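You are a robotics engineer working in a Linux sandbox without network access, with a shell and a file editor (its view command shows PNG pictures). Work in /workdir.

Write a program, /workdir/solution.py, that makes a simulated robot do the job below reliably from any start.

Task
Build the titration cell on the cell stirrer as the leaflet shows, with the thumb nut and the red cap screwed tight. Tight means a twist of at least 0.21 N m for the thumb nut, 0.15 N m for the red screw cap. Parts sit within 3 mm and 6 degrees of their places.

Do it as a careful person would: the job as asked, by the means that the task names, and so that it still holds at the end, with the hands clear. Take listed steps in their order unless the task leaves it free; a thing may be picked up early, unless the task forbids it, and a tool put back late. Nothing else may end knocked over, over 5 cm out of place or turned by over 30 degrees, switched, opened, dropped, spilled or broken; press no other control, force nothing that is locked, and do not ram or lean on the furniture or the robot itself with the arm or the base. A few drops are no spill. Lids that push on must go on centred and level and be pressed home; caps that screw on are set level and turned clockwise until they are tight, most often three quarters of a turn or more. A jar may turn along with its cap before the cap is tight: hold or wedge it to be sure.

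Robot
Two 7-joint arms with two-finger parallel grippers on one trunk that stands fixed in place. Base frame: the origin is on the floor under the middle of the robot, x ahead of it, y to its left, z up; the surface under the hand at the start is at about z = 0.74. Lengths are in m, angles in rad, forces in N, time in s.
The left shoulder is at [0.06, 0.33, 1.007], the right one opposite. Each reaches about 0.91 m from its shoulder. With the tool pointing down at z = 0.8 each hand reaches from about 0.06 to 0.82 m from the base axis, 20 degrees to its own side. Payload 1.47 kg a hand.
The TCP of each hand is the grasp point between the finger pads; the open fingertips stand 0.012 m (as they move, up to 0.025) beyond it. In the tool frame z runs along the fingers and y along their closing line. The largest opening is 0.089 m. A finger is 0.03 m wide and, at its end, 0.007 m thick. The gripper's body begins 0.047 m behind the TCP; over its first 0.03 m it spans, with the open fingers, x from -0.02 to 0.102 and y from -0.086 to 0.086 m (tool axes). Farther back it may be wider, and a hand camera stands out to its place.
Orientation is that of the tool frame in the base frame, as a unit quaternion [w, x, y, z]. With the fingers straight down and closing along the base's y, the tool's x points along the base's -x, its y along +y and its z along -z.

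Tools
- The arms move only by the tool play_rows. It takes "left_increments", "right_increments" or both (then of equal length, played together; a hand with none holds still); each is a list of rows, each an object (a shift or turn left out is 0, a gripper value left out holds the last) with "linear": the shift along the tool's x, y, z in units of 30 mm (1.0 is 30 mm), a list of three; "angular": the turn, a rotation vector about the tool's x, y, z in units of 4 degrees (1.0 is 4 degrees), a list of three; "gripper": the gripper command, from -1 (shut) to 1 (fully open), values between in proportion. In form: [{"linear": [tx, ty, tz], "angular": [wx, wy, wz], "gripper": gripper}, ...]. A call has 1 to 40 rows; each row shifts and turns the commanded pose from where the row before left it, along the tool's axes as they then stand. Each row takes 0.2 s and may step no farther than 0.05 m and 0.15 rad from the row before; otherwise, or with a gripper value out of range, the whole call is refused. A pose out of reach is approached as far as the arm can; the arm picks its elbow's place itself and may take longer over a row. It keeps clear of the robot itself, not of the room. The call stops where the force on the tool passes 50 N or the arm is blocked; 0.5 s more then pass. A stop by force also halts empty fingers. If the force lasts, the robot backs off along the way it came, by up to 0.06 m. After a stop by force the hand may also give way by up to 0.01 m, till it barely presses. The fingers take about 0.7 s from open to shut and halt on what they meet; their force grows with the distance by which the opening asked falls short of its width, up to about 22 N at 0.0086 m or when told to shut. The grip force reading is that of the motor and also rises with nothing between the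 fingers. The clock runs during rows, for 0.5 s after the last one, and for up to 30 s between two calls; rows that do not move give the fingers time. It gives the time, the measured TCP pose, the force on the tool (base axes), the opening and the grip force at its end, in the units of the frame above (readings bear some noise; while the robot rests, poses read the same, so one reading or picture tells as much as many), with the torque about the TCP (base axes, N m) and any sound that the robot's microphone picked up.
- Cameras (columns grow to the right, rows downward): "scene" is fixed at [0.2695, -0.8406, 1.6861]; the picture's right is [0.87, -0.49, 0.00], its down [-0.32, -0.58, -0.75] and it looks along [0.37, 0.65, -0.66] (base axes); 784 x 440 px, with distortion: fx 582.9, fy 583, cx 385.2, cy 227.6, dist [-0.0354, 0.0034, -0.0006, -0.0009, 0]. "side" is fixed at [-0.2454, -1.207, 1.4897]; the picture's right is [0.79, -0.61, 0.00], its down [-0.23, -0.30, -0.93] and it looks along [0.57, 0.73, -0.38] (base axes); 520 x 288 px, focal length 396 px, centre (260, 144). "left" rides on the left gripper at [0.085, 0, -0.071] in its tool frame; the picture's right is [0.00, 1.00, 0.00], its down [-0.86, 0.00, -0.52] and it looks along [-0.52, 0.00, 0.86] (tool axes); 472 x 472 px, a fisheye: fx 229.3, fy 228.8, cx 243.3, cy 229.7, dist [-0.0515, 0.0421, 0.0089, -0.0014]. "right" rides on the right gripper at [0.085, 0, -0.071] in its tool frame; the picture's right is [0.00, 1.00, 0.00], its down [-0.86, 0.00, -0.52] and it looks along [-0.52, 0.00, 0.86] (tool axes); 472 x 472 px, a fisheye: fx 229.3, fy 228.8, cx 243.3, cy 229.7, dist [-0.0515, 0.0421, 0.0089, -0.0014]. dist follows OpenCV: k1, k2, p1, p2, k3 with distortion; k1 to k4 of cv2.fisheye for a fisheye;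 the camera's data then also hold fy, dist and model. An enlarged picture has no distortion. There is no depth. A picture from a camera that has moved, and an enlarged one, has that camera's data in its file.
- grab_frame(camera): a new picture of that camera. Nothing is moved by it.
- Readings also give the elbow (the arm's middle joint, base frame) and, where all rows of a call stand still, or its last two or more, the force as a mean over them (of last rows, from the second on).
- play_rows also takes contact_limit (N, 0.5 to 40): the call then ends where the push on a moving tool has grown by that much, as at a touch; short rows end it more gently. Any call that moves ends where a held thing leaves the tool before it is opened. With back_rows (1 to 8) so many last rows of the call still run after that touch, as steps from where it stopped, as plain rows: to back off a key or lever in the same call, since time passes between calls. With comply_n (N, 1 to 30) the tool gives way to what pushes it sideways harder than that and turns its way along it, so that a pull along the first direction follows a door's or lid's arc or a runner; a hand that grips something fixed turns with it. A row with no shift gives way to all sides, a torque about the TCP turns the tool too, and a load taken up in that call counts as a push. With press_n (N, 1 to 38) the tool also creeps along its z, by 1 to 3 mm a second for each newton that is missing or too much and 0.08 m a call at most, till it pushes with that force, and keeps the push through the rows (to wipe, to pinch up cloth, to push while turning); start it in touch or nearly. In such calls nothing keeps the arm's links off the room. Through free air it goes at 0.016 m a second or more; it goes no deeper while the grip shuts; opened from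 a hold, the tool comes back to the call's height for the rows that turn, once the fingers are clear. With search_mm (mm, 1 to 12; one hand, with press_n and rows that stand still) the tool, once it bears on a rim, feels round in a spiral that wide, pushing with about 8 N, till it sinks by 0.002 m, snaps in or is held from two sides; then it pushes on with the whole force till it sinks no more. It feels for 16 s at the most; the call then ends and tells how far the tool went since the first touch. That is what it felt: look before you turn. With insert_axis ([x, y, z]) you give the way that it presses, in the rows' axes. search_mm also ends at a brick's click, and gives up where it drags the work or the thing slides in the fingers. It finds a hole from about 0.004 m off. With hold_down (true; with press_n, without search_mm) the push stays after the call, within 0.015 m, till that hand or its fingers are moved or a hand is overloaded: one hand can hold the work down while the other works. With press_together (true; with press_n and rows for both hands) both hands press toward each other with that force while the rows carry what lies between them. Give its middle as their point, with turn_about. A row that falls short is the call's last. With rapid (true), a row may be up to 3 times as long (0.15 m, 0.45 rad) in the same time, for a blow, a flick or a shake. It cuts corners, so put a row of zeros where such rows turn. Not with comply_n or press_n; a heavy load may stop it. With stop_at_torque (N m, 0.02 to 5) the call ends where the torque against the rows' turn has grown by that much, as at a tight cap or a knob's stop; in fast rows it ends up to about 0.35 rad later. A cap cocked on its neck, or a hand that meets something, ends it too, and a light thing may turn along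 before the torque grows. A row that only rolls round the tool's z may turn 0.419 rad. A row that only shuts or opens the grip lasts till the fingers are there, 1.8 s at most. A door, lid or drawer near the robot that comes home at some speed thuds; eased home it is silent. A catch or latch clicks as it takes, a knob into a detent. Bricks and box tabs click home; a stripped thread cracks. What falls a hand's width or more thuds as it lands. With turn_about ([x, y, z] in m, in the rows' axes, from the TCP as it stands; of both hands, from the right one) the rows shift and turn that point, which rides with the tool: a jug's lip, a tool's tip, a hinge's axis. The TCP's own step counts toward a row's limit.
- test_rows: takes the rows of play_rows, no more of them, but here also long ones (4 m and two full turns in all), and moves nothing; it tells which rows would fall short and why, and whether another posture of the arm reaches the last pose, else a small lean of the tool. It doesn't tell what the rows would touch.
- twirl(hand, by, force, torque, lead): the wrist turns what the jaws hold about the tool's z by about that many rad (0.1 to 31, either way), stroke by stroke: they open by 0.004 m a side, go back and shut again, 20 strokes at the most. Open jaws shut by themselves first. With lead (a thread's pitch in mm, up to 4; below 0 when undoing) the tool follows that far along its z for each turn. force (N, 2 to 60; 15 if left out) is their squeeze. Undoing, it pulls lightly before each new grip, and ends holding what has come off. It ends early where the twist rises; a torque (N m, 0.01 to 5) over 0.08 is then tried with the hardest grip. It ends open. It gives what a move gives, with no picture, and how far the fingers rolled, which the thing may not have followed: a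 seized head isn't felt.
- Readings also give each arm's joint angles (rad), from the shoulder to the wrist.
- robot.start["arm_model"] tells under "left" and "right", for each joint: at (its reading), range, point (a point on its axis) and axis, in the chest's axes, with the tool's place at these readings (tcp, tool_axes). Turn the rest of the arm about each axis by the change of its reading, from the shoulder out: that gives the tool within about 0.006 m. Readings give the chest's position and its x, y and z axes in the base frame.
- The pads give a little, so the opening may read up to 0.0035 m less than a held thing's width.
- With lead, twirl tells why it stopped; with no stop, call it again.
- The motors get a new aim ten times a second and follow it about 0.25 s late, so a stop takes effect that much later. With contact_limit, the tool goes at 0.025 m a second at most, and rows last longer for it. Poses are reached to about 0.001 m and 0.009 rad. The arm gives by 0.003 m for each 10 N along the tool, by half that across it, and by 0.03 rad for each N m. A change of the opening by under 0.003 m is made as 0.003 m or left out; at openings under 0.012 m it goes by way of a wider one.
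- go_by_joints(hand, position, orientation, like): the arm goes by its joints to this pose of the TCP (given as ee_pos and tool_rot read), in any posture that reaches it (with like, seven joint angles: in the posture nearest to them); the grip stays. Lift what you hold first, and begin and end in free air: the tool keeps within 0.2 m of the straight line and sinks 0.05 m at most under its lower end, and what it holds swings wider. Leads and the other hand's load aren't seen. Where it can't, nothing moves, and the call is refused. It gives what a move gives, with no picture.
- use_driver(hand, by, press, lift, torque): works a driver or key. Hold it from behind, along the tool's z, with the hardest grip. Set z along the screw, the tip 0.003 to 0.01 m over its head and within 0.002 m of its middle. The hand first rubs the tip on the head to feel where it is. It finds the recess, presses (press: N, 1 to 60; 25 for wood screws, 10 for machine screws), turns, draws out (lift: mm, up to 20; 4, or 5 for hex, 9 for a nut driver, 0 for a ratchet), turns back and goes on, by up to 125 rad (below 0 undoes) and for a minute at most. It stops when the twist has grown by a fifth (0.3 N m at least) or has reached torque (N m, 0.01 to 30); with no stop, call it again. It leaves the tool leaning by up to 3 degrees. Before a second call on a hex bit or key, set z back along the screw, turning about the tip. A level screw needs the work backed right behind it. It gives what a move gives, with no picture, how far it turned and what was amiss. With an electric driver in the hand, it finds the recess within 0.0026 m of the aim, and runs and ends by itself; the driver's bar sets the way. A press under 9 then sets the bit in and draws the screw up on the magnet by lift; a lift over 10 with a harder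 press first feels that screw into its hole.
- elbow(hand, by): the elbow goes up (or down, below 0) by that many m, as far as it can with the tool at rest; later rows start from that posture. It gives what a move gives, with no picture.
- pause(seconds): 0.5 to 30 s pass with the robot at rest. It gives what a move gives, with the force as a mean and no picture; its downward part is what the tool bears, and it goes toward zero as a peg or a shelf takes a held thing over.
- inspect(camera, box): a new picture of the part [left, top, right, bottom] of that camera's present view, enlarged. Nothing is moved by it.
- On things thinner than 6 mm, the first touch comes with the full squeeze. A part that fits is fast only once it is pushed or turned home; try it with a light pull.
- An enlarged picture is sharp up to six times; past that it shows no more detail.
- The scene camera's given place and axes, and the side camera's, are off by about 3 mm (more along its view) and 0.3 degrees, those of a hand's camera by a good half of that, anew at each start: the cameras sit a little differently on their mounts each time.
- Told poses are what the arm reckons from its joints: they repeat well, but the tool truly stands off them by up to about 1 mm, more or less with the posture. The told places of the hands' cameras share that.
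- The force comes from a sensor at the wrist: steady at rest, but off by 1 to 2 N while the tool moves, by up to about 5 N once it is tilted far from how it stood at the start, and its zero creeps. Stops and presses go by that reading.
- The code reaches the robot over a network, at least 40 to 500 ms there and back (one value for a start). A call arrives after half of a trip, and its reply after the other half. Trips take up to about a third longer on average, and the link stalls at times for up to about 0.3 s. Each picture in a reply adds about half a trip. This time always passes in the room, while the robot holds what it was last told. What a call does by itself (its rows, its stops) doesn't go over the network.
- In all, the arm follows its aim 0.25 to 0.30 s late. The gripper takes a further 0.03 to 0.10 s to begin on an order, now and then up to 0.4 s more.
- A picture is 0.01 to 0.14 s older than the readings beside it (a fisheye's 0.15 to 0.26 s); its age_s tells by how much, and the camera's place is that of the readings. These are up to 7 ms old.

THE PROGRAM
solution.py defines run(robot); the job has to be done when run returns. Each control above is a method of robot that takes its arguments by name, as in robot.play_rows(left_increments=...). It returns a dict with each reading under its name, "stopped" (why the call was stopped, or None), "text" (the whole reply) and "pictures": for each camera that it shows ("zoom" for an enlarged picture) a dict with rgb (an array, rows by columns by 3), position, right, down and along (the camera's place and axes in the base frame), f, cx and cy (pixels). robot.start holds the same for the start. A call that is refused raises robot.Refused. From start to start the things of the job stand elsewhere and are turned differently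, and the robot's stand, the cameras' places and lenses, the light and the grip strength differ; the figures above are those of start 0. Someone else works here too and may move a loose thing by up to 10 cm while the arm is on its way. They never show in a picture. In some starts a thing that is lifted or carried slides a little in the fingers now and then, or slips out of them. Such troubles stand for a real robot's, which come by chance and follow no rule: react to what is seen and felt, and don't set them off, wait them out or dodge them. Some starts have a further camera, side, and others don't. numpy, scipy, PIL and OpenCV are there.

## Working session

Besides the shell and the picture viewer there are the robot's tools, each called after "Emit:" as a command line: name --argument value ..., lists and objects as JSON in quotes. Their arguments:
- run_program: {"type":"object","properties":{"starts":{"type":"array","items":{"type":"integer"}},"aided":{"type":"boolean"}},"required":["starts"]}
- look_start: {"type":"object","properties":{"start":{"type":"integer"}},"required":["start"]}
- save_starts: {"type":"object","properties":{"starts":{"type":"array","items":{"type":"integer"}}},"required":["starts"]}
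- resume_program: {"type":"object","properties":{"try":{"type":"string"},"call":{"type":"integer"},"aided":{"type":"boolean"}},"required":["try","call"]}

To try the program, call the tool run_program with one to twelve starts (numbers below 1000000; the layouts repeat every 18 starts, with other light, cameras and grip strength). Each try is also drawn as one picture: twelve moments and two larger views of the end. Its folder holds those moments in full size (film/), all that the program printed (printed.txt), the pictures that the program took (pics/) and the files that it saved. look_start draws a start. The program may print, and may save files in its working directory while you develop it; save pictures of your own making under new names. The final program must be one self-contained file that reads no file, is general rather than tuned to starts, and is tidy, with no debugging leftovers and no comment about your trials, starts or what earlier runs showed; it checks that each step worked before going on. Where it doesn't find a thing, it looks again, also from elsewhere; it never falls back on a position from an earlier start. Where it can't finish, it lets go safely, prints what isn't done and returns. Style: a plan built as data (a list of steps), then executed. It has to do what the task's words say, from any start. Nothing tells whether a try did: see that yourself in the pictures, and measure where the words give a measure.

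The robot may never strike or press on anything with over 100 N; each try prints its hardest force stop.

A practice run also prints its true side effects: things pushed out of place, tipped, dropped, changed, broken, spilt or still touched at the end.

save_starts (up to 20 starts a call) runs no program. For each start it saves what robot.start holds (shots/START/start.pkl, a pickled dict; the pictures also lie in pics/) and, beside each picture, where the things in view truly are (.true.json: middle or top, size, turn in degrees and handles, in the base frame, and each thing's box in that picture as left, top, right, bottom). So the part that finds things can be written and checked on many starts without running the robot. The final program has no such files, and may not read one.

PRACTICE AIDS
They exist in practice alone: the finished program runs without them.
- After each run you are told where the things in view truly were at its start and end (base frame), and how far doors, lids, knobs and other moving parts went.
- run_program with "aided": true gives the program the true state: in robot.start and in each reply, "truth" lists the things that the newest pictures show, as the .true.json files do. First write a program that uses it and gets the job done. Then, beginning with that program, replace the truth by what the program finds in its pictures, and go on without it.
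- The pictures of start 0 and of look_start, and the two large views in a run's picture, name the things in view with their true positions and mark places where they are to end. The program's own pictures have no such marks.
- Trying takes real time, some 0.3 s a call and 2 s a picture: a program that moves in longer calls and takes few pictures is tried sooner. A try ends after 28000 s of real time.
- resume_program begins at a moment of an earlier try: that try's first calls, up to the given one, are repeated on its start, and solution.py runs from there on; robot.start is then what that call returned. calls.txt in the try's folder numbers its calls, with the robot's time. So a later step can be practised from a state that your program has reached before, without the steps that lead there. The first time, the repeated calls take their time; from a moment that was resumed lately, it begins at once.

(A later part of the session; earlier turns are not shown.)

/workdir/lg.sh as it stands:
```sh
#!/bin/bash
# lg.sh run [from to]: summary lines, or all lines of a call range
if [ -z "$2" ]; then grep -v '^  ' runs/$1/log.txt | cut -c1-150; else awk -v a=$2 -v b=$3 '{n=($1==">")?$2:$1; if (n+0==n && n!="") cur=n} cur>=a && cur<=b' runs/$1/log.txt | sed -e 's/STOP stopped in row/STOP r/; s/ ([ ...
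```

Emit:
run_program --starts '[18,20,23,26,27,28,29,30,31,32,33,35]' --aided true

```text
start 18: the program ran to its end; ended at 940 s after 609 calls; force stops 0; side effects: none; picture: runs/030_start18/film.png
truly, at the start (base frame, m): cell stirrer middle [0.643, 0.005, 0.831], turned -179.0 degrees; glass cell body middle [0.781, 0.189, 0.79], turned 23.0 degrees; stirring disc middle [0.586, -0.212, 0.745], turned -86.0 degrees; cell lid middle [0.62, 0.265, 0.76], turned 141.0 degrees; rubber septum middle [0.726, -0.309, 0.774], turned -73.0 degrees; wide joint sleeve middle [0.69, -0.195, 0.772], turned -73.0 degrees; narrow joint sleeve middle [0.702, -0.233, 0.772], turned -73.0 degrees; narrow joint sleeve middle [0.714, -0.271, 0.772], turned -73.0 degrees; generator electrode middle [0.742, -0.029, 0.785], turned -32.0 degrees; orange drying tube middle [0.751, -0.217, 0.793], turned -73.0 degrees; black indicator electrode middle [0.763, -0.256, 0.796], turned -73.0 degrees; gas inlet tube middle [0.775, -0.294, 0.794], turned -73.0 degrees; thumb nut middle [0.538, 0.07, 0.748], turned 145.0 degrees; red screw cap middle [0.546, -0.006, 0.751], turned -146.0 degrees; brass spacer middle [0.54, -0.605, 0.748], turned 90.0 degrees; brass spacer middle [0.54, -0.655, 0.748], turned 90.0 degrees
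truly, at the end (base frame, m): cell stirrer middle [0.643, 0.005, 0.831], turned -179.0 degrees; glass cell body middle [0.643, 0.023, 0.832], turned -20.0 degrees; stirring disc middle [0.644, 0.023, 0.791], turned -77.0 degrees; cell lid middle [0.643, 0.005, 0.896], turned -178.0 degrees; rubber septum middle [0.642, 0.049, 0.917], turned -43.0 degrees; wide joint sleeve middle [0.643, 0.002, 0.893], turned 54.0 degrees; narrow joint sleeve middle [0.668, 0.026, 0.893], turned -99.0 degrees; narrow joint sleeve middle [0.617, 0.024, 0.893], turned -59.0 degrees; generator electrode middle [0.741, -0.027, 0.785], turned -40.0 degrees; orange drying tube middle [0.751, -0.217, 0.793], turned -73.0 degrees; black indicator electrode middle [0.668, 0.026, 0.891], turned -161.0 degrees; gas inlet tube middle [0.618, 0.024, 0.889], turned -3.0 degrees; thumb nut middle [0.644, -0.045, 0.918], turned 108.0 degrees; red screw cap middle [0.642, 0.049, 0.916], turned 111.0 degrees
T 96 the fingers did not close on the disc
T 607 the generator slipped out of the fingers
Stopped: the generator slipped out of the fingers. Not done: fit the generator; fit the drying tube.
EXC fit the generator Trouble('the generator slipped out of the fingers')

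start 20: the program ran to its end; ended at 851 s after 541 calls; force stops 0; side effects: none; picture: runs/030_start20/film.png
truly, at the start (base frame, m): cell stirrer middle [0.597, 0.02, 0.831], turned -106.0 degrees; glass cell body middle [0.441, 0.115, 0.79], turned 175.0 degrees; stirring disc middle [0.523, -0.131, 0.745], turned -29.0 degrees; cell lid middle [0.661, 0.195, 0.76], turned -76.0 degrees; rubber septum middle [0.638, -0.289, 0.774], turned -77.0 degrees; wide joint sleeve middle [0.61, -0.172, 0.772], turned -77.0 degrees; narrow joint sleeve middle [0.619, -0.211, 0.772], turned -77.0 degrees; narrow joint sleeve middle [0.629, -0.25, 0.772], turned -77.0 degrees; generator electrode middle [0.678, -0.12, 0.785], turned 57.0 degrees; orange drying tube middle [0.67, -0.199, 0.793], turned -77.0 degrees; black indicator electrode middle [0.679, -0.238, 0.796], turned -77.0 degrees; gas inlet tube middle [0.688, -0.277, 0.794], turned -77.0 degrees; thumb nut middle [0.547, -0.188, 0.748], turned -61.0 degrees; red screw cap middle [0.382, -0.087, 0.751], turned -180.0 degrees; electrode holder middle [0.649, -0.225, 0.757], turned -77.0 degrees; turntable knob middle [0.5, -0.495, 0.748], turned 90.0 degrees
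truly, at the end (base frame, m): cell stirrer middle [0.597, 0.02, 0.831], turned -106.0 degrees; glass cell body middle [0.58, 0.025, 0.832], turned 179.0 degrees; stirring disc middle [0.58, 0.025, 0.791], turned -3.0 degrees; cell lid middle [0.597, 0.021, 0.896], turned -107.0 degrees; rubber septum middle [0.555, 0.034, 0.917], turned -54.0 degrees; wide joint sleeve middle [0.6, 0.02, 0.893], turned -116.0 degrees; narrow joint sleeve middle [0.586, 0.052, 0.893], turned 6.0 degrees; narrow joint sleeve middle [0.57, 0.003, 0.893], turned 76.0 degrees; generator electrode middle [0.601, 0.019, 0.884], turned 19.0 degrees; orange drying tube middle [0.6, 0.019, 0.948], turned -55.0 degrees; black indicator electrode middle [0.586, 0.052, 0.891], turned 35.0 degrees; gas inlet tube middle [0.57, 0.003, 0.889], turned 36.0 degrees; thumb nut middle [0.645, 0.007, 0.918], turned -69.0 degrees; red screw cap middle [0.555, 0.034, 0.916], turned -19.0 degrees

start 23: the program ran to its end; ended at 987 s after 654 calls; force stops 0; side effects: none; picture: runs/030_start23/film.png
truly, at the start (base frame, m): cell stirrer middle [0.663, -0.089, 0.831], turned -84.0 degrees; glass cell body middle [0.577, 0.042, 0.79], turned 14.0 degrees; stirring disc middle [0.481, -0.179, 0.745], turned 103.0 degrees; cell lid middle [0.724, 0.242, 0.76], turned -141.0 degrees; rubber septum middle [0.652, -0.314, 0.774], turned -95.0 degrees; wide joint sleeve middle [0.662, -0.195, 0.772], turned -95.0 degrees; narrow joint sleeve middle [0.658, -0.235, 0.772], turned -95.0 degrees; narrow joint sleeve middle [0.655, -0.275, 0.772], turned -95.0 degrees; generator electrode middle [0.611, 0.145, 0.785], turned -158.0 degrees; orange drying tube middle [0.71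, -0.239, 0.793], turned -95.0 degrees; black indicator electrode middle [0.707, -0.279, 0.796], turned -95.0 degrees; gas inlet tube middle [0.704, -0.319, 0.794], turned -95.0 degrees; thumb nut middle [0.552, 0.152, 0.748], turned -27.0 degrees; red screw cap middle [0.403, -0.084, 0.751], turned -175.0 degrees; electrode holder middle [0.683, -0.257, 0.757], turned -95.0 degrees
truly, at the end (base frame, m): cell stirrer middle [0.663, -0.089, 0.831], turned -84.0 degrees; glass cell body middle [0.646, -0.091, 0.832], turned -10.0 degrees; stirring disc middle [0.647, -0.09, 0.791], turned 101.0 degrees; cell lid middle [0.663, -0.089, 0.896], turned -84.0 degrees; rubber septum middle [0.618, -0.093, 0.917], turned -68.0 degrees; wide joint sleeve middle [0.666, -0.088, 0.893], turned -58.0 degrees; narrow joint sleeve middle [0.64, -0.065, 0.893], turned -130.0 degrees; narrow joint sleeve middle [0.645, -0.116, 0.893], turned -178.0 degrees; generator electrode middle [0.666, -0.088, 0.884], turned 168.0 degrees; orange drying tube middle [0.666, -0.088, 0.948], turned -59.0 degrees; black indicator electrode middle [0.64, -0.064, 0.891], turned 41.0 degrees; gas inlet tube middle [0.646, -0.116, 0.889], turned 50.0 degrees; thumb nut middle [0.713, -0.084, 0.918], turned -42.0 degrees; red screw cap middle [0.619, -0.093, 0.916], turned -23.0 degrees

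start 26: the program ran to its end; ended at 902 s after 562 calls; force stops 0; side effects: none; picture: runs/030_start26/film.png
truly, at the start (base frame, m): cell stirrer middle [0.658, 0.046, 0.831], turned -24.0 degrees; glass cell body middle [0.463, 0.027, 0.79], turned 14.0 degrees; stirring disc middle [0.605, 0.195, 0.745], turned 153.0 degrees; cell lid middle [0.684, 0.342, 0.76], turned 65.0 degrees; rubber septum middle [0.616, -0.286, 0.774], turned -100.0 degrees; wide joint sleeve middle [0.637, -0.168, 0.772], turned -100.0 degrees; narrow joint sleeve middle [0.63, -0.207, 0.772], turned -100.0 degrees; narrow joint sleeve middle [0.623, -0.247, 0.772], turned -100.0 degrees; generator electrode middle [0.499, -0.214, 0.785], turned 90.0 degrees; orange drying tube middle [0.681, -0.217, 0.793], turned -100.0 degrees; black indicator electrode middle [0.674, -0.256, 0.796], turned -100.0 degrees; gas inlet tube middle [0.667, -0.295, 0.794], turned -100.0 degrees; thumb nut middle [0.495, 0.18, 0.748], turned -37.0 degrees; red screw cap middle [0.558, -0.335, 0.751], turned 45.0 degrees; brass spacer middle [0.49, -0.655, 0.748], turned 90.0 degrees; brass spacer middle [0.49, -0.605, 0.748], turned 90.0 degrees
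truly, at the end (base frame, m): cell stirrer middle [0.658, 0.046, 0.831], turned -24.0 degrees; glass cell body middle [0.65, 0.03, 0.832], turned -20.0 degrees; stirring disc middle [0.651, 0.03, 0.791], turned 150.0 degrees; cell lid middle [0.657, 0.046, 0.896], turned -24.0 degrees; rubber septum middle [0.639, 0.005, 0.917], turned -75.0 degrees; wide joint sleeve middle [0.658, 0.048, 0.893], turned -54.0 degrees; narrow joint sleeve middle [0.626, 0.038, 0.893], turned -7.0 degrees; narrow joint sleeve middle [0.672, 0.017, 0.893], turned -85.0 degrees; generator electrode middle [0.658, 0.048, 0.884], turned 145.0 degrees; orange drying tube middle [0.658, 0.048, 0.948], turned -75.0 degrees; black indicator electrode middle [0.626, 0.039, 0.891], turned -96.0 degrees; gas inlet tube middle [0.672, 0.017, 0.889], turned -75.0 degrees; thumb nut middle [0.678, 0.092, 0.918], turned -58.0 degrees; red screw cap middle [0.639, 0.006, 0.916], turned -123.0 degrees
T 126 the fingers did not close on the lid

start 27: the program ran to its end; ended at 1217 s after 640 calls; force stops 0; side effects: none; picture: runs/030_start27/film.png
truly, at the start (base frame, m): cell stirrer middle [0.583, 0.09, 0.831], turned 161.0 degrees; glass cell body middle [0.378, 0.037, 0.79], turned 12.0 degrees; stirring disc middle [0.667, -0.077, 0.745], turned -43.0 degrees; cell lid middle [0.765, 0.276, 0.76], turned 66.0 degrees; rubber septum middle [0.517, -0.286, 0.774], turned -99.0 degrees; wide joint sleeve middle [0.536, -0.168, 0.772], turned -99.0 degrees; narrow joint sleeve middle [0.529, -0.207, 0.772], turned -99.0 degrees; narrow joint sleeve middle [0.523, -0.247, 0.772], turned -99.0 degrees; generator electrode middle [0.563, -0.356, 0.785], turned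 -42.0 degrees; orange drying tube middle [0.581, -0.216, 0.793], turned -99.0 degrees; black indicator electrode middle [0.574, -0.255, 0.796], turned -99.0 degrees; gas inlet tube middle [0.568, -0.295, 0.794], turned -99.0 degrees; thumb nut middle [0.543, 0.252, 0.748], turned -164.0 degrees; red screw cap middle [0.654, -0.315, 0.751], turned -18.0 degrees; electrode holder middle [0.552, -0.231, 0.757], turned -99.0 degrees
truly, at the end (base frame, m): cell stirrer middle [0.583, 0.09, 0.831], turned 161.0 degrees; glass cell body middle [0.589, 0.107, 0.832], turned 82.0 degrees; stirring disc middle [0.589, 0.109, 0.791], turned -28.0 degrees; cell lid middle [0.583, 0.09, 0.896], turned 160.0 degrees; rubber septum middle [0.597, 0.132, 0.917], turned -36.0 degrees; wide joint sleeve middle [0.582, 0.087, 0.893], turned -149.0 degrees; narrow joint sleeve middle [0.614, 0.1, 0.893], turned -90.0 degrees; narrow joint sleeve middle [0.566, 0.118, 0.893], turned -67.0 degrees; generator electrode middle [0.582, 0.086, 0.884], turned 31.0 degrees; orange drying tube middle [0.582, 0.086, 0.948], turned -67.0 degrees; black indicator electrode middle [0.614, 0.1, 0.891], turned -88.0 degrees; gas inlet tube middle [0.566, 0.118, 0.889], turned -68.0 degrees; thumb nut middle [0.567, 0.043, 0.918], turned 159.0 degrees; red screw cap middle [0.598, 0.131, 0.916], turned 162.0 degrees

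start 28: the program ran to its end; ended at 1129 s after 707 calls; force stops 0; side effects: none; picture: runs/030_start28/film.png
truly, at the start (base frame, m): cell stirrer middle [0.429, 0.28, 0.831], turned 46.0 degrees; glass cell body middle [0.587, 0.06, 0.79], turned 28.0 degrees; stirring disc middle [0.555, -0.069, 0.745], turned 161.0 degrees; cell lid middle [0.77, 0.197, 0.76], turned -122.0 degrees; rubber septum middle [0.648, -0.322, 0.774], turned -83.0 degrees; wide joint sleeve middle [0.633, -0.203, 0.772], turned -83.0 degrees; narrow joint sleeve middle [0.638, -0.243, 0.772], turned -83.0 degrees; narrow joint sleeve middle [0.643, -0.282, 0.772], turned -83.0 degrees; generator electrode middle [0.499, 0.075, 0.785], turned -150.0 degrees; orange drying tube middle [0.69, -0.236, 0.793], turned -83.0 degrees; black indicator electrode middle [0.695, -0.276, 0.796], turned -83.0 degrees; gas inlet tube middle [0.7, -0.315, 0.794], turned -83.0 degrees; thumb nut middle [0.646, -0.097, 0.748], turned 57.0 degrees; red screw cap middle [0.556, -0.215, 0.751], turned -137.0 degrees; brass spacer middle [0.49, -0.655, 0.748], turned 90.0 degrees; brass spacer middle [0.49, -0.605, 0.748], turned 90.0 degrees
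truly, at the end (base frame, m): cell stirrer middle [0.429, 0.28, 0.831], turned 46.0 degrees; glass cell body middle [0.442, 0.268, 0.832], turned 44.0 degrees; stirring disc middle [0.443, 0.269, 0.791], turned 107.0 degrees; cell lid middle [0.428, 0.281, 0.896], turned 46.0 degrees; rubber septum middle [0.46, 0.25, 0.917], turned -27.0 degrees; wide joint sleeve middle [0.426, 0.283, 0.893], turned -29.0 degrees; narrow joint sleeve middle [0.425, 0.248, 0.893], turned -78.0 degrees; narrow joint sleeve middle [0.46, 0.285, 0.893], turned -33.0 degrees; generator electrode middle [0.427, 0.283, 0.884], turned -166.0 degrees; orange drying tube middle [0.427, 0.283, 0.948], turned -9.0 degrees; black indicator electrode middle [0.425, 0.248, 0.891], turned 21.0 degrees; gas inlet tube middle [0.461, 0.285, 0.889], turned -29.0 degrees; thumb nut middle [0.393, 0.315, 0.918], turned 15.0 degrees; red screw cap middle [0.46, 0.25, 0.916], turned 68.0 degrees

start 29: the program ran to its end; ended at 1096 s after 581 calls; force stops 0; side effects: none; picture: runs/030_start29/film.png
truly, at the start (base frame, m): cell stirrer middle [0.625, -0.033, 0.831], turned -173.0 degrees; glass cell body middle [0.555, 0.12, 0.79], turned 107.0 degrees; stirring disc middle [0.475, 0.022, 0.745], turned -27.0 degrees; cell lid middle [0.552, 0.289, 0.76], turned -127.0 degrees; rubber septum middle [0.562, -0.326, 0.774], turned -93.0 degrees; wide joint sleeve middle [0.569, -0.206, 0.772], turned -93.0 degrees; narrow joint sleeve middle [0.566, -0.246, 0.772], turned -93.0 degrees; narrow joint sleeve middle [0.564, -0.286, 0.772], turned -93.0 degrees; generator electrode middle [0.715, -0.291, 0.785], turned -1.0 degrees; orange drying tube middle [0.618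, -0.248, 0.793], turned -93.0 degrees; black indicator electrode middle [0.616, -0.288, 0.796], turned -93.0 degrees; gas inlet tube middle [0.614, -0.328, 0.794], turned -93.0 degrees; thumb nut middle [0.698, 0.094, 0.748], turned -9.0 degrees; red screw cap middle [0.428, -0.275, 0.751], turned -110.0 degrees; electrode holder middle [0.591, -0.267, 0.757], turned -93.0 degrees; turntable knob middle [0.5, -0.495, 0.748], turned 90.0 degrees
truly, at the end (base frame, m): cell stirrer middle [0.625, -0.033, 0.831], turned -173.0 degrees; glass cell body middle [0.622, -0.015, 0.832], turned 124.0 degrees; stirring disc middle [0.623, -0.014, 0.791], turned -46.0 degrees; cell lid middle [0.624, -0.032, 0.896], turned -173.0 degrees; rubber septum middle [0.618, 0.012, 0.917], turned -67.0 degrees; wide joint sleeve middle [0.624, -0.035, 0.893], turned -9.0 degrees; narrow joint sleeve middle [0.647, -0.009, 0.893], turned -120.0 degrees; narrow joint sleeve middle [0.597, -0.015, 0.893], turned -98.0 degrees; generator electrode middle [0.625, -0.034, 0.884], turned 95.0 degrees; orange drying tube middle [0.625, -0.034, 0.948], turned -68.0 degrees; black indicator electrode middle [0.647, -0.01, 0.891], turned 153.0 degrees; gas inlet tube middle [0.597, -0.015, 0.889], turned -47.0 degrees; thumb nut middle [0.631, -0.082, 0.918], turned -41.0 degrees; red screw cap middle [0.618, 0.011, 0.916], turned 75.0 degrees

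start 30: the program ran to its end; ended at 887 s after 549 calls; force stops 0; side effects: none; picture: runs/030_start30/film.png
truly, at the start (base frame, m): cell stirrer middle [0.636, -0.063, 0.831], turned 137.0 degrees; glass cell body middle [0.431, 0.089, 0.79], turned 115.0 degrees; stirring disc middle [0.468, -0.122, 0.745], turned 168.0 degrees; cell lid middle [0.575, 0.166, 0.76], turned -12.0 degrees; rubber septum middle [0.596, -0.359, 0.774], turned -93.0 degrees; wide joint sleeve middle [0.602, -0.239, 0.772], turned -93.0 degrees; narrow joint sleeve middle [0.6, -0.279, 0.772], turned -93.0 degrees; narrow joint sleeve middle [0.598, -0.319, 0.772], turned -93.0 degrees; generator electrode middle [0.619, 0.061, 0.785], turned -113.0 degrees; orange drying tube middle [0.652, -0.282, 0.793], turned -93.0 degrees; black indicator electrode middle [0.65, -0.322, 0.796], turned -93.0 degrees; gas inlet tube middle [0.648, -0.361, 0.794], turned -93.0 degrees; thumb nut middle [0.49, -0.011, 0.748], turned -137.0 degrees; red screw cap middle [0.454, -0.282, 0.751], turned -96.0 degrees; brass spacer middle [0.49, -0.655, 0.748], turned 90.0 degrees; brass spacer middle [0.49, -0.605, 0.748], turned 90.0 degrees
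truly, at the end (base frame, m): cell stirrer middle [0.636, -0.062, 0.831], turned 136.0 degrees; glass cell body middle [0.649, -0.05, 0.832], turned 91.0 degrees; stirring disc middle [0.648, -0.049, 0.791], turned 152.0 degrees; cell lid middle [0.637, -0.063, 0.896], turned 136.0 degrees; rubber septum middle [0.668, -0.03, 0.917], turned -65.0 degrees; wide joint sleeve middle [0.635, -0.064, 0.893], turned -61.0 degrees; narrow joint sleeve middle [0.669, -0.065, 0.893], turned -27.0 degrees; narrow joint sleeve middle [0.633, -0.03, 0.893], turned -146.0 degrees; generator electrode middle [0.636, -0.064, 0.884], turned -138.0 degrees; orange drying tube middle [0.636, -0.064, 0.948], turned -68.0 degrees; black indicator electrode middle [0.669, -0.065, 0.891], turned 82.0 degrees; gas inlet tube middle [0.634, -0.03, 0.889], turned -89.0 degrees; thumb nut middle [0.602, -0.099, 0.918], turned -171.0 degrees; red screw cap middle [0.668, -0.031, 0.916], turned 98.0 degrees

start 31: the program ran to its end; ended at 214 s after 135 calls; force stops 0; side effects: none; picture: runs/030_start31/film.png
truly, at the start (base frame, m): cell stirrer middle [0.502, -0.011, 0.831], turned -95.0 degrees; glass cell body middle [0.563, 0.33, 0.79], turned 27.0 degrees; stirring disc middle [0.463, 0.118, 0.745], turned -43.0 degrees; cell lid middle [0.782, 0.247, 0.76], turned -87.0 degrees; rubber septum middle [0.55, -0.292, 0.774], turned -100.0 degrees; wide joint sleeve middle [0.571, -0.174, 0.772], turned -100.0 degrees; narrow joint sleeve middle [0.564, -0.213, 0.772], turned -100.0 degrees; narrow joint sleeve middle [0.557, -0.253, 0.772], turned -100.0 degrees; generator electrode middle [0.572, -0.108, 0.785], turned 62.0 degrees; orange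 drying tube middle [0.615, -0.222, 0.793], turned -100.0 degrees; black indicator electrode middle [0.608, -0.261, 0.796], turned -100.0 degrees; gas inlet tube middle [0.602, -0.301, 0.794], turned -100.0 degrees; thumb nut middle [0.632, 0.233, 0.748], turned -134.0 degrees; red screw cap middle [0.585, 0.144, 0.751], turned -107.0 degrees; brass spacer middle [0.54, -0.605, 0.748], turned 90.0 degrees; brass spacer middle [0.54, -0.555, 0.748], turned 90.0 degrees
truly, at the end (base frame, m): cell stirrer middle [0.502, -0.011, 0.831], turned -95.0 degrees; glass cell body middle [0.484, -0.009, 0.832], turned 2.0 degrees; stirring disc middle [0.486, 0.073, 0.745], turned -43.0 degrees; cell lid middle [0.782, 0.247, 0.76], turned -87.0 degrees; rubber septum middle [0.55, -0.292, 0.774], turned -100.0 degrees; wide joint sleeve middle [0.571, -0.174, 0.772], turned -100.0 degrees; narrow joint sleeve middle [0.564, -0.213, 0.772], turned -100.0 degrees; narrow joint sleeve middle [0.557, -0.253, 0.772], turned -100.0 degrees; generator electrode middle [0.572, -0.108, 0.785], turned 62.0 degrees; orange drying tube middle [0.615, -0.222, 0.793], turned -100.0 degrees; black indicator electrode middle [0.608, -0.261, 0.796], turned -100.0 degrees; gas inlet tube middle [0.602, -0.301, 0.794], turned -100.0 degrees; thumb nut middle [0.632, 0.233, 0.748], turned -134.0 degrees; red screw cap middle [0.585, 0.144, 0.751], turned -107.0 degrees
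T 98 the fingers did not close on the disc
T 109 a finger met something beside the disc
T 120 a finger met something beside the disc
T 131 a finger met something beside the disc
Stopped: a finger met something beside the disc. Not done: fit the disc; centre the disc; fit the lid; fit the thumb nut; screw the thumb nut tight; fit the septum; fit the red cap; screw the red cap tight; fit the right sleeve; fit the left sleeve; fit the wide sleeve; fit the black electrode; fit the gas tube; fit the generator; fit the drying tube.

start 32: the program ran to its end; ended at 979 s after 615 calls; force stops 0; side effects: none; picture: runs/030_start32/film.png
truly, at the start (base frame, m): cell stirrer middle [0.571, 0.091, 0.831], turned 107.0 degrees; glass cell body middle [0.728, 0.156, 0.79], turned 10.0 degrees; stirring disc middle [0.729, -0.029, 0.745], turned -131.0 degrees; cell lid middle [0.72, 0.343, 0.76], turned -98.0 degrees; rubber septum middle [0.54, -0.258, 0.774], turned -105.0 degrees; wide joint sleeve middle [0.572, -0.142, 0.772], turned -105.0 degrees; narrow joint sleeve middle [0.562, -0.181, 0.772], turned -105.0 degrees; narrow joint sleeve middle [0.551, -0.219, 0.772], turned -105.0 degrees; generator electrode middle [0.449, -0.161, 0.785], turned -32.0 degrees; orange drying tube middle [0.612, -0.195, 0.793], turned -105.0 degrees; black indicator electrode middle [0.601, -0.233, 0.796], turned -105.0 degrees; gas inlet tube middle [0.59, -0.272, 0.794], turned -105.0 degrees; thumb nut middle [0.79, 0.017, 0.748], turned 78.0 degrees; red screw cap middle [0.661, -0.344, 0.751], turned -46.0 degrees; brass spacer middle [0.54, -0.655, 0.748], turned 90.0 degrees; brass spacer middle [0.54, -0.605, 0.748], turned 90.0 degrees
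truly, at the end (base frame, m): cell stirrer middle [0.571, 0.091, 0.831], turned 106.0 degrees; glass cell body middle [0.588, 0.096, 0.832], turned 6.0 degrees; stirring disc middle [0.589, 0.097, 0.791], turned -116.0 degrees; cell lid middle [0.571, 0.09, 0.896], turned 106.0 degrees; rubber septum middle [0.614, 0.102, 0.917], turned -78.0 degrees; wide joint sleeve middle [0.57, 0.089, 0.893], turned -41.0 degrees; narrow joint sleeve middle [0.598, 0.071, 0.893], turned -39.0 degrees; narrow joint sleeve middle [0.584, 0.12, 0.893], turned -88.0 degrees; generator electrode middle [0.57, 0.09, 0.884], turned 32.0 degrees; orange drying tube middle [0.57, 0.09, 0.948], turned -82.0 degrees; black indicator electrode middle [0.598, 0.071, 0.891], turned -111.0 degrees; gas inlet tube middle [0.584, 0.119, 0.889], turned -101.0 degrees; thumb nut middle [0.523, 0.077, 0.918], turned 12.0 degrees; red screw cap middle [0.614, 0.102, 0.916], turned 132.0 degrees
T 180 the lid does not go in

start 33: the program ran to its end; ended at 1552 s after 905 calls; force stops 0; side effects: none; picture: runs/030_start33/film.png
truly, at the start (base frame, m): cell stirrer middle [0.734, 0.158, 0.831], turned -109.0 degrees; glass cell body middle [0.571, 0.126, 0.79], turned 130.0 degrees; stirring disc middle [0.555, 0.015, 0.745], turned -60.0 degrees; cell lid middle [0.747, 0.328, 0.76], turned 147.0 degrees; rubber septum middle [0.659, -0.266, 0.774], turned -72.0 degrees; wide joint sleeve middle [0.622, -0.152, 0.772], turned -72.0 degrees; narrow joint sleeve middle [0.634, -0.19, 0.772], turned -72.0 degrees; narrow joint sleeve middle [0.647, -0.228, 0.772], turned -72.0 degrees; generator electrode middle [0.649, 0.019, 0.785], turned 33.0 degrees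; orange drying tube middle [0.684, -0.174, 0.793], turned -72.0 degrees; black indicator electrode middle [0.696, -0.213, 0.796], turned -72.0 degrees; gas inlet tube middle [0.708, -0.251, 0.794], turned -72.0 degrees; thumb nut middle [0.759, 0.039, 0.748], turned 120.0 degrees; red screw cap middle [0.659, -0.046, 0.751], turned -160.0 degrees; brass spacer middle [0.64, -0.605, 0.748], turned 90.0 degrees; brass spacer middle [0.64, -0.555, 0.748], turned 90.0 degrees
truly, at the end (base frame, m): cell stirrer middle [0.734, 0.157, 0.831], turned -110.0 degrees; glass cell body middle [0.717, 0.163, 0.832], turned 140.0 degrees; stirring disc middle [0.717, 0.164, 0.791], turned -36.0 degrees; cell lid middle [0.734, 0.158, 0.896], turned -109.0 degrees; rubber septum middle [0.691, 0.173, 0.917], turned -83.0 degrees; wide joint sleeve middle [0.736, 0.157, 0.893], turned -53.0 degrees; narrow joint sleeve middle [0.723, 0.189, 0.893], turned -12.0 degrees; narrow joint sleeve middle [0.706, 0.14, 0.893], turned -103.0 degrees; generator electrode middle [0.649, 0.019, 0.785], turned 33.0 degrees; orange drying tube middle [0.676, -0.194, 0.796], turned -73.0 degrees; black indicator electrode middle [0.741, 0.155, 0.891], turned -15.0 degrees; gas inlet tube middle [0.811, -0.165, 0.747], turned -52.0 degrees; thumb nut middle [0.781, 0.141, 0.918], turned 103.0 degrees; red screw cap middle [0.692, 0.172, 0.916], turned 58.0 degrees
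T 518 a finger met something beside the left sleeve
T 597 the lid is not to be seen
T 648 the lid is not to be seen
T 719 the lid is not to be seen
T 763 the lid is not to be seen
T 851 the gas tube does not stay where it is seen
T 904 the gas tube does not stay where it is seen
Stopped: the gas tube does not stay where it is seen. Not done: fit the gas tube; fit the generator; fit the drying tube.

start 35: the program ran to its end; ended at 1073 s after 832 calls; force stops 0; side effects: none; picture: runs/030_start35/film.png
truly, at the start (base frame, m): cell stirrer middle [0.647, -0.106, 0.831], turned -91.0 degrees; glass cell body middle [0.442, -0.021, 0.79], turned -156.0 degrees; stirring disc middle [0.539, 0.343, 0.745], turned 113.0 degrees; cell lid middle [0.625, 0.136, 0.76], turned -124.0 degrees; rubber septum middle [0.569, -0.329, 0.774], turned -90.0 degrees; wide joint sleeve middle [0.569, -0.209, 0.772], turned -90.0 degrees; narrow joint sleeve middle [0.569, -0.249, 0.772], turned -90.0 degrees; narrow joint sleeve middle [0.569, -0.289, 0.772], turned -90.0 degrees; generator electrode middle [0.526, -0.104, 0.785], turned -153.0 degrees; orange drying tube middle [0.621, -0.249, 0.793], turned -90.0 degrees; black indicator electrode middle [0.621, -0.289, 0.796], turned -90.0 degrees; gas inlet tube middle [0.621, -0.329, 0.794], turned -90.0 degrees; thumb nut middle [0.377, 0.099, 0.748], turned 134.0 degrees; red screw cap middle [0.491, -0.23, 0.751], turned 48.0 degrees; electrode holder middle [0.595, -0.269, 0.757], turned -90.0 degrees
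truly, at the end (base frame, m): cell stirrer middle [0.647, -0.106, 0.831], turned -91.0 degrees; glass cell body middle [0.629, -0.106, 0.832], turned -178.0 degrees; stirring disc middle [0.628, -0.107, 0.791], turned 132.0 degrees; cell lid middle [0.647, -0.106, 0.896], turned -91.0 degrees; rubber septum middle [0.602, -0.105, 0.917], turned -73.0 degrees; wide joint sleeve middle [0.649, -0.106, 0.893], turned -101.0 degrees; narrow joint sleeve middle [0.628, -0.08, 0.893], turned -4.0 degrees; narrow joint sleeve middle [0.626, -0.132, 0.893], turned 179.0 degrees; generator electrode middle [0.649, -0.107, 0.884], turned 75.0 degrees; orange drying tube middle [0.649, -0.107, 0.948], turned -82.0 degrees; black indicator electrode middle [0.628, -0.08, 0.891], turned -132.0 degrees; gas inlet tube middle [0.626, -0.132, 0.889], turned -142.0 degrees; thumb nut middle [0.697, -0.107, 0.918], turned 81.0 degrees; red screw cap middle [0.603, -0.105, 0.916], turned -136.0 degrees
```

```bash
cd /workdir; python ev.py 030 | cut -c1-260 | sed -E "s/cam \[\[.*\]\] off/off/; s/'//g" | grep -v -E 'SEEK|search' | head -90
```

```text
# 030_start18 nut/cap calls [103, 52] off [[0.0, -4.2], [0.1, -2.7], [1.1, -1.4], [1.3, -0.4]]
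   !! TROUBLE 96 the fingers did not close on the disc
   114 fit the disc call 9 hold [0.5, 0.5, 2.0] tilt 0
   185 hold gas tube was [-0.4, 0.2, -1.4] tilt 0/1 fit 0.51 [-0.3, 0.3, -1.3] tilt 0/1 head 41 w 14.7
   > 192 lower short -1.3
   > 237 lower short -1.4
   389 t feel fit the septum call
   !! TROUBLE 607 the generator slipped out of the fingers
   Traceback (most recent call last):
# 030_start20 nut/cap calls [113, 54] off [[-0.6, 0.1]]
# 030_start23 nut/cap calls [115, 52] off [[0.2, 2.1], [1.1, 1.7], [1.5, 1.2], [1.4, 1.1], [1.6, 0.7], [1.4, 0.5]]
   > 245 lower short -1.4
   427 fit the red cap cal hold [0.8, 0.4, -3.0] tilt 0
   > 430 lower short -2.9
# 030_start26 nut/cap calls [107, 57] off [[-0.5, 0.1]]
   !! TROUBLE 126 the fingers did not close on the lid
# 030_start27 nut/cap calls [103, 60] off [[-3.5, 2.8], [-0.8, 2.2], [-0.2, 1.7], [0.1, 1.5]]
   152 hold gas tube was [1.4, -0.7, -0.1] tilt 0/1 fit 0.51 [1.4, -0.7, -0.2] tilt 0/1 head 21 w 14.7
   370 t feel fit the septum call
   398 t feel fit the red cap cal
# 030_start28 nut/cap calls [103, 59] off [[4.4, 5.5], [2.9, 2.8], [2.7, 2.3], [1.9, 2.0], [1.0, 1.6], [1.0, 1.5], [0.7, 1.2]]
   > 293 lower short -1.6
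# 030_start29 nut/cap calls [104, 48] off [[-1.5, -0.5], [0.7, 0.3]]
   330 t feel fit the septum call
   > 333 lower short -1.3
# 030_start30 nut/cap calls [111, 53] off [[-1.1, -0.2]]
   129 fit the lid call 11 hold [1.9, -3.0, 12.1] tilt 6
   131 hold lid was [3.3, -4.7, 4.5] tilt 0/6 yaw 7.4 fit 0.27 [-0.1, 0.0, -0.5] tilt 5/6 yaw -0.6 head 16 w 16.4
   > 135 lower short 2.6
   295 t feel fit the septum call
# 030_start31 nut/cap calls [] off []
   !! TROUBLE 98 the fingers did not close on the disc
   !! TROUBLE 109 a finger met something beside the disc
   !! TROUBLE 120 a finger met something beside the disc
   !! TROUBLE 131 a finger met something beside the disc
# 030_start32 nut/cap calls [105, 48] off [[-1.0, 1.3], [0.5, 0.8]]
   152 hold gas tube was [0.3, -0.1, -1.5] tilt 0/0 fit 0.53 [0.4, -0.1, -1.3] tilt 0/0 head 70 w 14.8
   173 fit the lid call 15 hold [-2.0, -0.6, 0.2] tilt 0
   175 hold lid was [-1.9, -1.6, 0.7] tilt 0/0 yaw 0.2 fit 0.35 [-2.0, -1.3, -2.4] tilt 3/0 yaw 0.4 head -74 w 18.0
   > 180 lower short -3.2
   !! TROUBLE 180 the lid does not go in
   183 hold lid was [-1.3, -0.6, -2.9] tilt 0/0 yaw 0.5 fit 0.34 [-1.2, -1.2, -1.6] tilt 0/0 yaw 1.2 head -74 w 18.0
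   > 188 lower short -2.1
   > 213 lower short -1.8
   365 t feel fit the septum call
   > 565 lower short -1.6
# 030_start33 nut/cap calls [144, 52] off [[-4.8, 2.5], [0.4, 1.6], [0.2, 0.4]]
   > 138 lower short -3.3
   145 centre the disc cal hold [-0.6, 1.4, -3.0] tilt 1
   147 centre the disc cal hold [-0.6, 1.4, -3.0] tilt 1
   151 centre the disc cal hold [-0.4, 0.8, -3.0] tilt 0
   153 hold gas tube was [-0.5, 0.6, -3.1] tilt 0/0 fit 0.62 [-0.5, 0.7, 2.4] tilt 0/0 head 11 w 14.8
   > 157 lower short 2.1
   164 centre the disc cal hold [-0.2, 0.5, 2.3] tilt 1
   166 centre the disc cal hold [-0.2, 0.5, 2.3] tilt 1
   171 centre the disc cal hold [0.3, 0.9, 2.6] tilt 0
   173 hold gas tube was [0.1, 0.9, 2.6] tilt 0/0 fit 0.62 [0.1, 0.9, -2.3] tilt 0/0 head 90 w 14.8
   > 178 lower short -2.5
   !! TROUBLE 518 a finger met something beside the left sleeve
   !! TROUBLE 597 the lid is not to be seen
   !! TROUBLE 648 the lid is not to be seen
   !! TROUBLE 719 the lid is not to be seen
   730 t feel fit the gas tube ca
   !! TROUBLE 763 the lid is not to be seen
   773 t feel fit the gas tube ca
   > 774 lower short 19.6
   778 fit the gas tube ca hold [4.3, 1.6, -9.8] tilt 10
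   780 hold gas tube was [4.4, 1.4, -9.7] tilt 0/10 fit 0.73 [4.4, 1.4, -9.6] tilt 0/10 head 41 w 14.8
   783 t feel fit the gas tube ca
   > 784 lower short 14.8
   788 fit the gas tube ca hold [7.0, 5.7, -13.2] tilt 17
   790 hold gas tube was [7.0, 5.5, -14.2] tilt 0/17 fit 0.73 [8.2, 6.5, -17.7] tilt 3/17 head 41 w 14.8
   794 t feel fit the gas tube ca
   > 795 lower short -3.7
   !! TROUBLE 851 the gas tube does not stay where it is seen
   !! TROUBLE 904 the gas tube does not stay where it is seen
# 030_start35 nut/cap calls [399, 54] off [[-0.8, 0.4]]
   134 hold lid was [1.0, -1.5, 0.1] tilt 0/0 yaw -0.3 fit 0.39 [1.0, -1.5, -1.1] tilt 0/0 yaw -0.2 head 89 w 18.0
   > 138 lower short -1.6
   > 160 lower short -1.3
   682 fit the right sleev hold [0.2, -1.1, 0.0] tilt 5
   778 hold gas tube was [0.7, 0.2, -0.2] tilt 0/3 fit 0.49 [0.7, 0.1, -0.3] tilt 0/3 head -51 w 14.9
```

```bash
cd /workdir; ./lg.sh 030_start18 600 610 190 | grep -v '^  File\|^    ' | cut -c1-190; grep -E '^  60[67] ' runs/030_start18/log.txt | cut -c100-420; echo; ./lg.sh 030_start31 92 110 170 | grep -v go_b
```

```text
  600 t927 r go_b  p[734.0, -42.7, 903.8] d F[0.6, 1.1, 0.5] T[-0.17, 0.12, 0.02] w33.6/0  
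  601 t928 r paus  p[734.2, -43.1, 903.8] d[0.1, -0.1, -0.1] F[0.3, 0.5, 0.5] T[-0.1, 0.07, 0.01] w33.6/0  
> 602 measure generator score 0.81/0.86 moved [-0.6, -0.2] head 60 err [0.0, 0.5, 0.0] tilt 0 
  603 t929 r play1  p[734.2, -43.0, 903.8] d[0.7, 0.2, -0.1] F[0.6, 0.6, 0.6] T[-0.12, 0.12, 0.02] w33.6/0  
  604 t932 r play10 {'conta': 6.0} p[733.5, -42.8, 859.2] d[-0.0, 0.4, 0.3] F[0.6, 0.7, 0.7] T[-0.11, 0.11, 0.01] w33.6/0  
  605 t934 r play7 {'conta': 6.0} p[733.7, -42.9, 840.9] d[0.2, 0.3, -0.0] F[0.5, 1.0, 0.4] T[-0.16, 0.1, 0.0] w33.6/0  
  606 t935 r play1 {'grip': 0.0} p[733.8, -43.0, 841.3] d[0.3, 0.2, 0.4] F[0.7, 0.9, 1.2] T[-0.19, 0.1, 0.01] w23.9/28  
  607 t937 r play8  p[733.9, -43.2, 894.6] d[0.4, 0.0, -6.3] F[0.6, 0.7, 0.5] T[-0.13, 0.12, 0.0] w0.0/22 STOP r 8 (right hand): the held thing left the tool
!! TROUBLE 607 the generator slipped out of the fingers
  609 t940 r go_b  p[219.9, -329.8, 1150.4] d F[0.8, 0.9, 0.6] T[-0.12, 0.14, -0.02] w0.0/23  
Traceback (most recent call last):
<run_path>.Trouble: the generator slipped out of the fingers

0.1, 0.01] w23.9/28 j3 0.04  
0.0/22 j3 0.03 STOP stopped in row 8 (right hand): the held thing left the tool; the commanded pose is now the measured one 

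  93 t146 r paus  p[464.9, 120.6, 885.6] d[0.0, -0.0, 0.6] F[-0.2, -0.1, 0.0] T[0.02, -0.04, -0.01] w29.6/0  
> 94 measure disc score 0.88/0.93 moved [-1.6, -2.7] head 50 err [0.3, -0.0, 0.0] tilt 0 
  95 t147 r play1  p[463.4, 117.9, 885.2] d[0.1, -0.1, 0.2] F[-0.3, -0.1, 0.1] T[0.01, -0.05, 0.0] w29.6/0  
  96 t152 r play20 {'conta': 6.0} p[462.9, 118.1, 784.9] d[-0.4, 0.1, -1.1] F[-0.3, 0.0, 0.1] T[0.0, -0.04, -0.01] w29.6/0  
  97 t154 r play7 {'conta': 6.0} p[463.0, 118.4, 766.7] d[-0.3, 0.4, -1.3] F[-0.5, -0.1, 0.1] T[0.01, -0.08, -0.01] w29.6/0  
  98 t155 r play1 {'grip': 0.0} p[463.1, 118.5, 766.7] d[-0.2, 0.5, -1.3] F[-0.4, -0.1, 0.0] T[0.02, -0.06, -0.01] w0.0/23  
!! TROUBLE 98 the fingers did not close on the disc
  99 t156 r play1 {'grip': 5.0} p[463.1, 118.5, 766.7] d[0.0, 0.0, 0.0] F[-0.3, -0.1, 0.0] T[0.02, -0.05, -0.01] w4.0/0  
  100 t158 r play4  p[463.3, 118.4, 797.3] d[0.2, -0.1, 0.6] F[-0.1, -0.1, 0.0] T[0.02, -0.02, -0.01] w4.0/0  
> 100 RECOVERED
== fit the disc call 100
> plan disc right cost 2.3 lean 0 head 50 p[0.0, 0.0, 28.0] cpu 2.0
  102 t162 r paus  p[420.5, 70.6, 1069.2] d[-0.0, 0.1, -0.3] F[-0.5, 0.1, 0.0] T[-0.01, -0.08, -0.02] w4.0/0  
> 103 search disc 0.78 moved [23.0, -46.0] cpu 0.0 err [0.7, -1.3, 0.0] tilt 0
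> plan disc right cost 3.6 lean 0 head 70 p[0.0, 0.0, 28.0] cpu 2.3
  104 t166 r play1 {'grip': 30.0} p[420.5, 70.5, 1069.3] d[-0.0, 0.0, -0.2] F[-0.3, 0.0, 0.1] T[-0.01, -0.06, -0.01] w30.0/0  
  106 t168 r paus  p[486.8, 71.5, 885.0] d[0.1, -0.2, 0.0] F[-0.3, 0.1, 0.1] T[-0.02, -0.05, -0.01] w30.0/0  
> 107 measure disc score 0.83/0.91 moved [-0.6, 0.9] head 70 err [0.1, -0.4, 0.0] tilt 0 
  108 t170 r play1  p[485.9, 72.2, 884.9] d[-0.2, -0.4, -0.1] F[-0.5, 0.0, 0.2] T[0.0, -0.07, 0.0] w30.0/0  
  109 t174 r play20 {'conta': 6.0} p[487.2, 73.4, 800.2] d[1.1, 0.8, 14.2] F[0.1, 0.0, 1.3] T[-0.05, 0.0, 0.01] w30.0/0 STOP r 20 touch
!! TROUBLE 109 a finger met something beside the disc
  110 t175 r play1 {'grip': 30.0} p[485.7, 72.5, 800.6] d[-1.5, -0.9, 0.4] F[-0.3, 0.0, 0.2] T[-0.01, -0.05, -0.02] w30.0/0  
```

```bash
cd /workdir; ./lg.sh 030_start33 508 519 150 | grep -v -E 'go_b|paus'; ./lg.sh 030_start33 520 780 140 | grep -E '^(>|!!|==)' | grep -v -E 'search|route|RECOV' | cut -c1-140 | head -64
```

```text
> 509 measure right sleeve score 0.99/0.99 moved [0.4, -0.2] head -70 err [0.5, 0.0, -0.0] tilt 0 
== fit the left sleeve call 509
> plan left sleeve left cost 3.1 lean 20 head -40 p[-0.1, 0.1, 42.2] cpu 1.0
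  513 t915 l play1 {'grip': 29.0} p[557.2, -117.4, 1069.6] d[0.4, -0.1, 0.1] F[0.3, 0.6, -0.1] T[-0.07, 0.03, 0.02] w29.2/0  
> 516 measure left sleeve score 0.74/0.84 moved [-0.0, 0.1] head -40 err [0.2, -0.1, -0.0] tilt 0 
  517 t920 l play1  p[634.2, -189.8, 889.3] d[0.1, 0.2, 0.3] F[0.5, 0.6, -0.1] T[-0.07, 0.06, 0.0] w29.2/0  
  518 t923 l play14 {'conta': 6.0} p[633.9, -190.2, 828.6] d[-0.2, -0.2, 6.4] F[0.4, 0.6, -0.8] T[-0.08, 0.03, 0.01] w29.2/0 STOP r 14 touch
!! TROUBLE 518 a finger met something beside the left sleeve
  519 t924 l play1 {'grip': 29.2} p[634.7, -191.1, 830.8] d[0.8, -0.9, 2.2] F[0.4, 0.8, -0.2] T[-0.09, 0.04, 0.0] w29.2/0  
== fit the left sleeve call 520
> plan left sleeve left cost 3.1 lean 20 head -40 p[-0.1, 0.1, 42.2] cpu 1.5
> 527 measure left sleeve score 0.76/0.85 moved [0.2, -0.1] head -40 err [0.3, -0.2, -0.0] tilt 0 
> seating lean 20 head 20 p[723.3, 187.8, 924.3] cost 0.9
> 536 measure lid score 0.48/0.60 moved [0.3, 0.3] head 20 err [-0.1, -0.1, -0.0] tilt 0 yaw -0.2 | hold err [0.1, -0.6, 0.1] tilt 0
> 539 lower short 0.1
> 543 measure left sleeve score 0.97/0.98 moved [0.1, 0.2] head 21 err [0.3, -0.5, -0.0] tilt 0 
== fit the wide sleeve call 543
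> plan wide sleeve left cost 2.4 lean 15 head -40 p[1.7, -1.5, 41.3] cpu 1.0
> 550 measure wide sleeve score 0.76/0.83 moved [-0.1, 0.1] head -40 err [0.3, 0.1, -0.0] tilt 0 
> seating lean 15 head -19 p[739.1, 156.0, 923.6] cost 0.7
> 558 measure lid score 0.45/0.51 moved [-0.3, -0.2] head -19 err [-0.4, -0.3, -0.0] tilt 0 yaw -0.2 | hold err [-0.3, -0.1, -0.6] tilt 0
> 561 lower short -0.1
> 565 measure wide sleeve score 0.97/0.98 moved [0.3, -0.0] head -19 err [0.5, -0.2, -0.0] tilt 0 
== fit the black electrode call 565
> plan black electrode left cost 2.4 lean 40 head -60 p[-4.6, 7.9, 103.4] cpu 0.8
> 572 measure black electrode score 0.86/0.79 moved [0.1, 0.3] head -59 err [-0.1, 0.5, -0.0] tilt 0 
> seating lean 40 head 31 p[714.8, 183.3, 942.0] cost 0.7
> 582 measure left sleeve score 0.07/0.00 moved [4.9, -5.4] head 31 err [4.8, -6.2, -0.0] tilt 0 | hold err [-0.5, 0.5, 0.2] tilt 0
> 585 measure left sleeve score 0.11/0.23 moved [16.1, -22.6] head 31 err [16.0, -23.5, -0.0] tilt 0 | hold err [-0.2, 0.1, -0.1] tilt 0
!! TROUBLE 597 the lid is not to be seen
> seating lean 40 head -59 p[691.2, -204.2, 847.0] cost 0.6
> 602 measure rack score 0.43/0.59 moved [0.1, -0.8] head -60 err [0.2, -0.9, -0.0] tilt 0 yaw -0.0 | hold err [-0.3, -0.1, -0.1] tilt 0
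> 608 lower short 0.2
== fit the black electrode call 610
> plan black electrode left cost 2.4 lean 40 head -60 p[-4.6, 7.9, 103.4] cpu 0.7
> 617 measure black electrode score 0.86/0.80 moved [-0.7, -0.2] head -59 err [-0.5, -0.1, -0.0] tilt 0 
> seating lean 40 head 31 p[714.7, 183.3, 942.2] cost 0.7
> 627 measure left sleeve score 0.08/0.00 moved [4.7, -6.7] head 31 err [4.6, -7.6, -0.0] tilt 0 | hold err [-0.3, -0.3, 0.4] tilt 0
> 630 measure left sleeve score 0.39/0.50 moved [18.3, -29.7] head 31 err [18.2, -30.6, -0.0] tilt 0 | hold err [0.3, -0.2, 0.2] tilt 0
> 633 measure left sleeve score 0.06/0.10 moved [6.6, -5.2] head 31 err [24.8, -35.8, -0.0] tilt 0 | hold err [-0.1, 0.4, 0.7] tilt 0
> 636 measure left sleeve score 0.05/0.07 moved [-10.4, 11.2] head 31 err [7.8, -19.4, -0.0] tilt 0 | hold err [0.8, -0.3, -0.2] tilt 0
!! TROUBLE 648 the lid is not to be seen
> seating lean 40 head -59 p[690.5, -205.0, 847.2] cost 0.6
> 653 measure rack score 0.42/0.56 moved [1.1, -0.2] head -59 err [0.6, -1.3, -0.0] tilt 0 yaw -1.0 | hold err [0.3, -0.3, 0.6] tilt 0
> 660 lower short 0.2
== fit the black electrode call 662
> plan black electrode left cost 2.4 lean 35 head -40 p[-5.3, 4.5, 103.6] cpu 0.8
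> 669 measure black electrode score 0.81/0.77 moved [-0.7, 0.8] head -40 err [-0.4, -0.1, 0.0] tilt 0 
> seating lean 35 head 21 p[734.6, 155.9, 942.6] cost 0.6
> 678 measure left sleeve score 0.43/0.39 moved [-0.7, -3.2] head 21 err [34.5, 15.2, -0.0] tilt 0 | hold err [-0.0, 0.5, -0.3] tilt 0
> 684 lower short -0.2
> 688 measure black electrode score 0.71/0.70 moved [-1.0, -0.2] head 21 err [-1.5, 0.0, -0.0] tilt 0 
== fit the gas tube call 688
> plan gas tube right cost 2.8 lean 35 head 40 p[-13.8, -11.6, 101.6] cpu 0.7
> 696 measure gas tube score 0.96/0.95 moved [0.6, 0.4] head 40 err [-0.3, 0.1, 0.0] tilt 0 
> seating lean 35 head 51 p[711.7, 92.5, 941.1] cost 0.6
> 704 measure right sleeve score 0.20/0.26 moved [-6.1, 3.4] head 51 err [11.7, -29.2, -0.0] tilt 0 | hold err [-0.8, 0.3, -0.2] tilt 0
> 707 measure right sleeve score 0.20/0.25 moved [-9.8, 3.5] head 51 err [8.1, -29.1, -0.0] tilt 0 | hold err [-1.0, 0.4, 0.3] tilt 0
!! TROUBLE 719 the lid is not to be seen
> seating lean 35 head 40 p[692.7, -263.0, 846.1] cost 0.3
> 724 measure rack score 0.66/0.80 moved [0.6, 0.5] head 40 err [1.1, 1.4, -0.0] tilt 0 yaw -0.4 | hold err [0.2, 0.4, 0.0] tilt 1
> 726 hold gas tube was [0.0, 0.4, 0.0] tilt 0/1 fit 0.69 [0.1, 0.4, 3.4] tilt 0/1 head 40 w 14.8
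> 731 lower short 0.6
== fit the gas tube call 733
> plan gas tube right cost 2.8 lean 35 head 40 p[-13.8, -11.6, 101.6] cpu 0.6
> 740 measure gas tube score 0.96/0.96 moved [0.3, -0.8] head 41 err [-0.0, 0.5, 0.0] tilt 1 
> seating lean 35 head 51 p[712.2, 92.9, 941.0] cost 0.7
> 748 measure right sleeve score 0.20/0.26 moved [-5.0, 3.5] head 51 err [12.8, -29.2, -0.0] tilt 0 | hold err [-0.4, 0.9, -0.2] tilt 1
> 751 measure right sleeve score 0.19/0.24 moved [-0.4, 4.0] head 51 err [17.4, -28.6, -0.0] tilt 0 | hold err [-0.1, 0.3, -0.1] tilt 1
!! TROUBLE 763 the lid is not to be seen
> seating lean 35 head 41 p[694.7, -262.4, 846.0] cost 0.3
> 768 measure rack score 0.65/0.80 moved [-0.0, -0.2] head 41 err [0.5, 0.4, -0.0] tilt 0 yaw -0.3 | hold err [0.2, 0.8, 0.5] tilt 1
> 770 hold gas tube was [0.2, 0.9, -0.6] tilt 0/1 fit 0.72 [1.6, 2.1, -6.8] tilt 4/1 head 41 w 14.4
```

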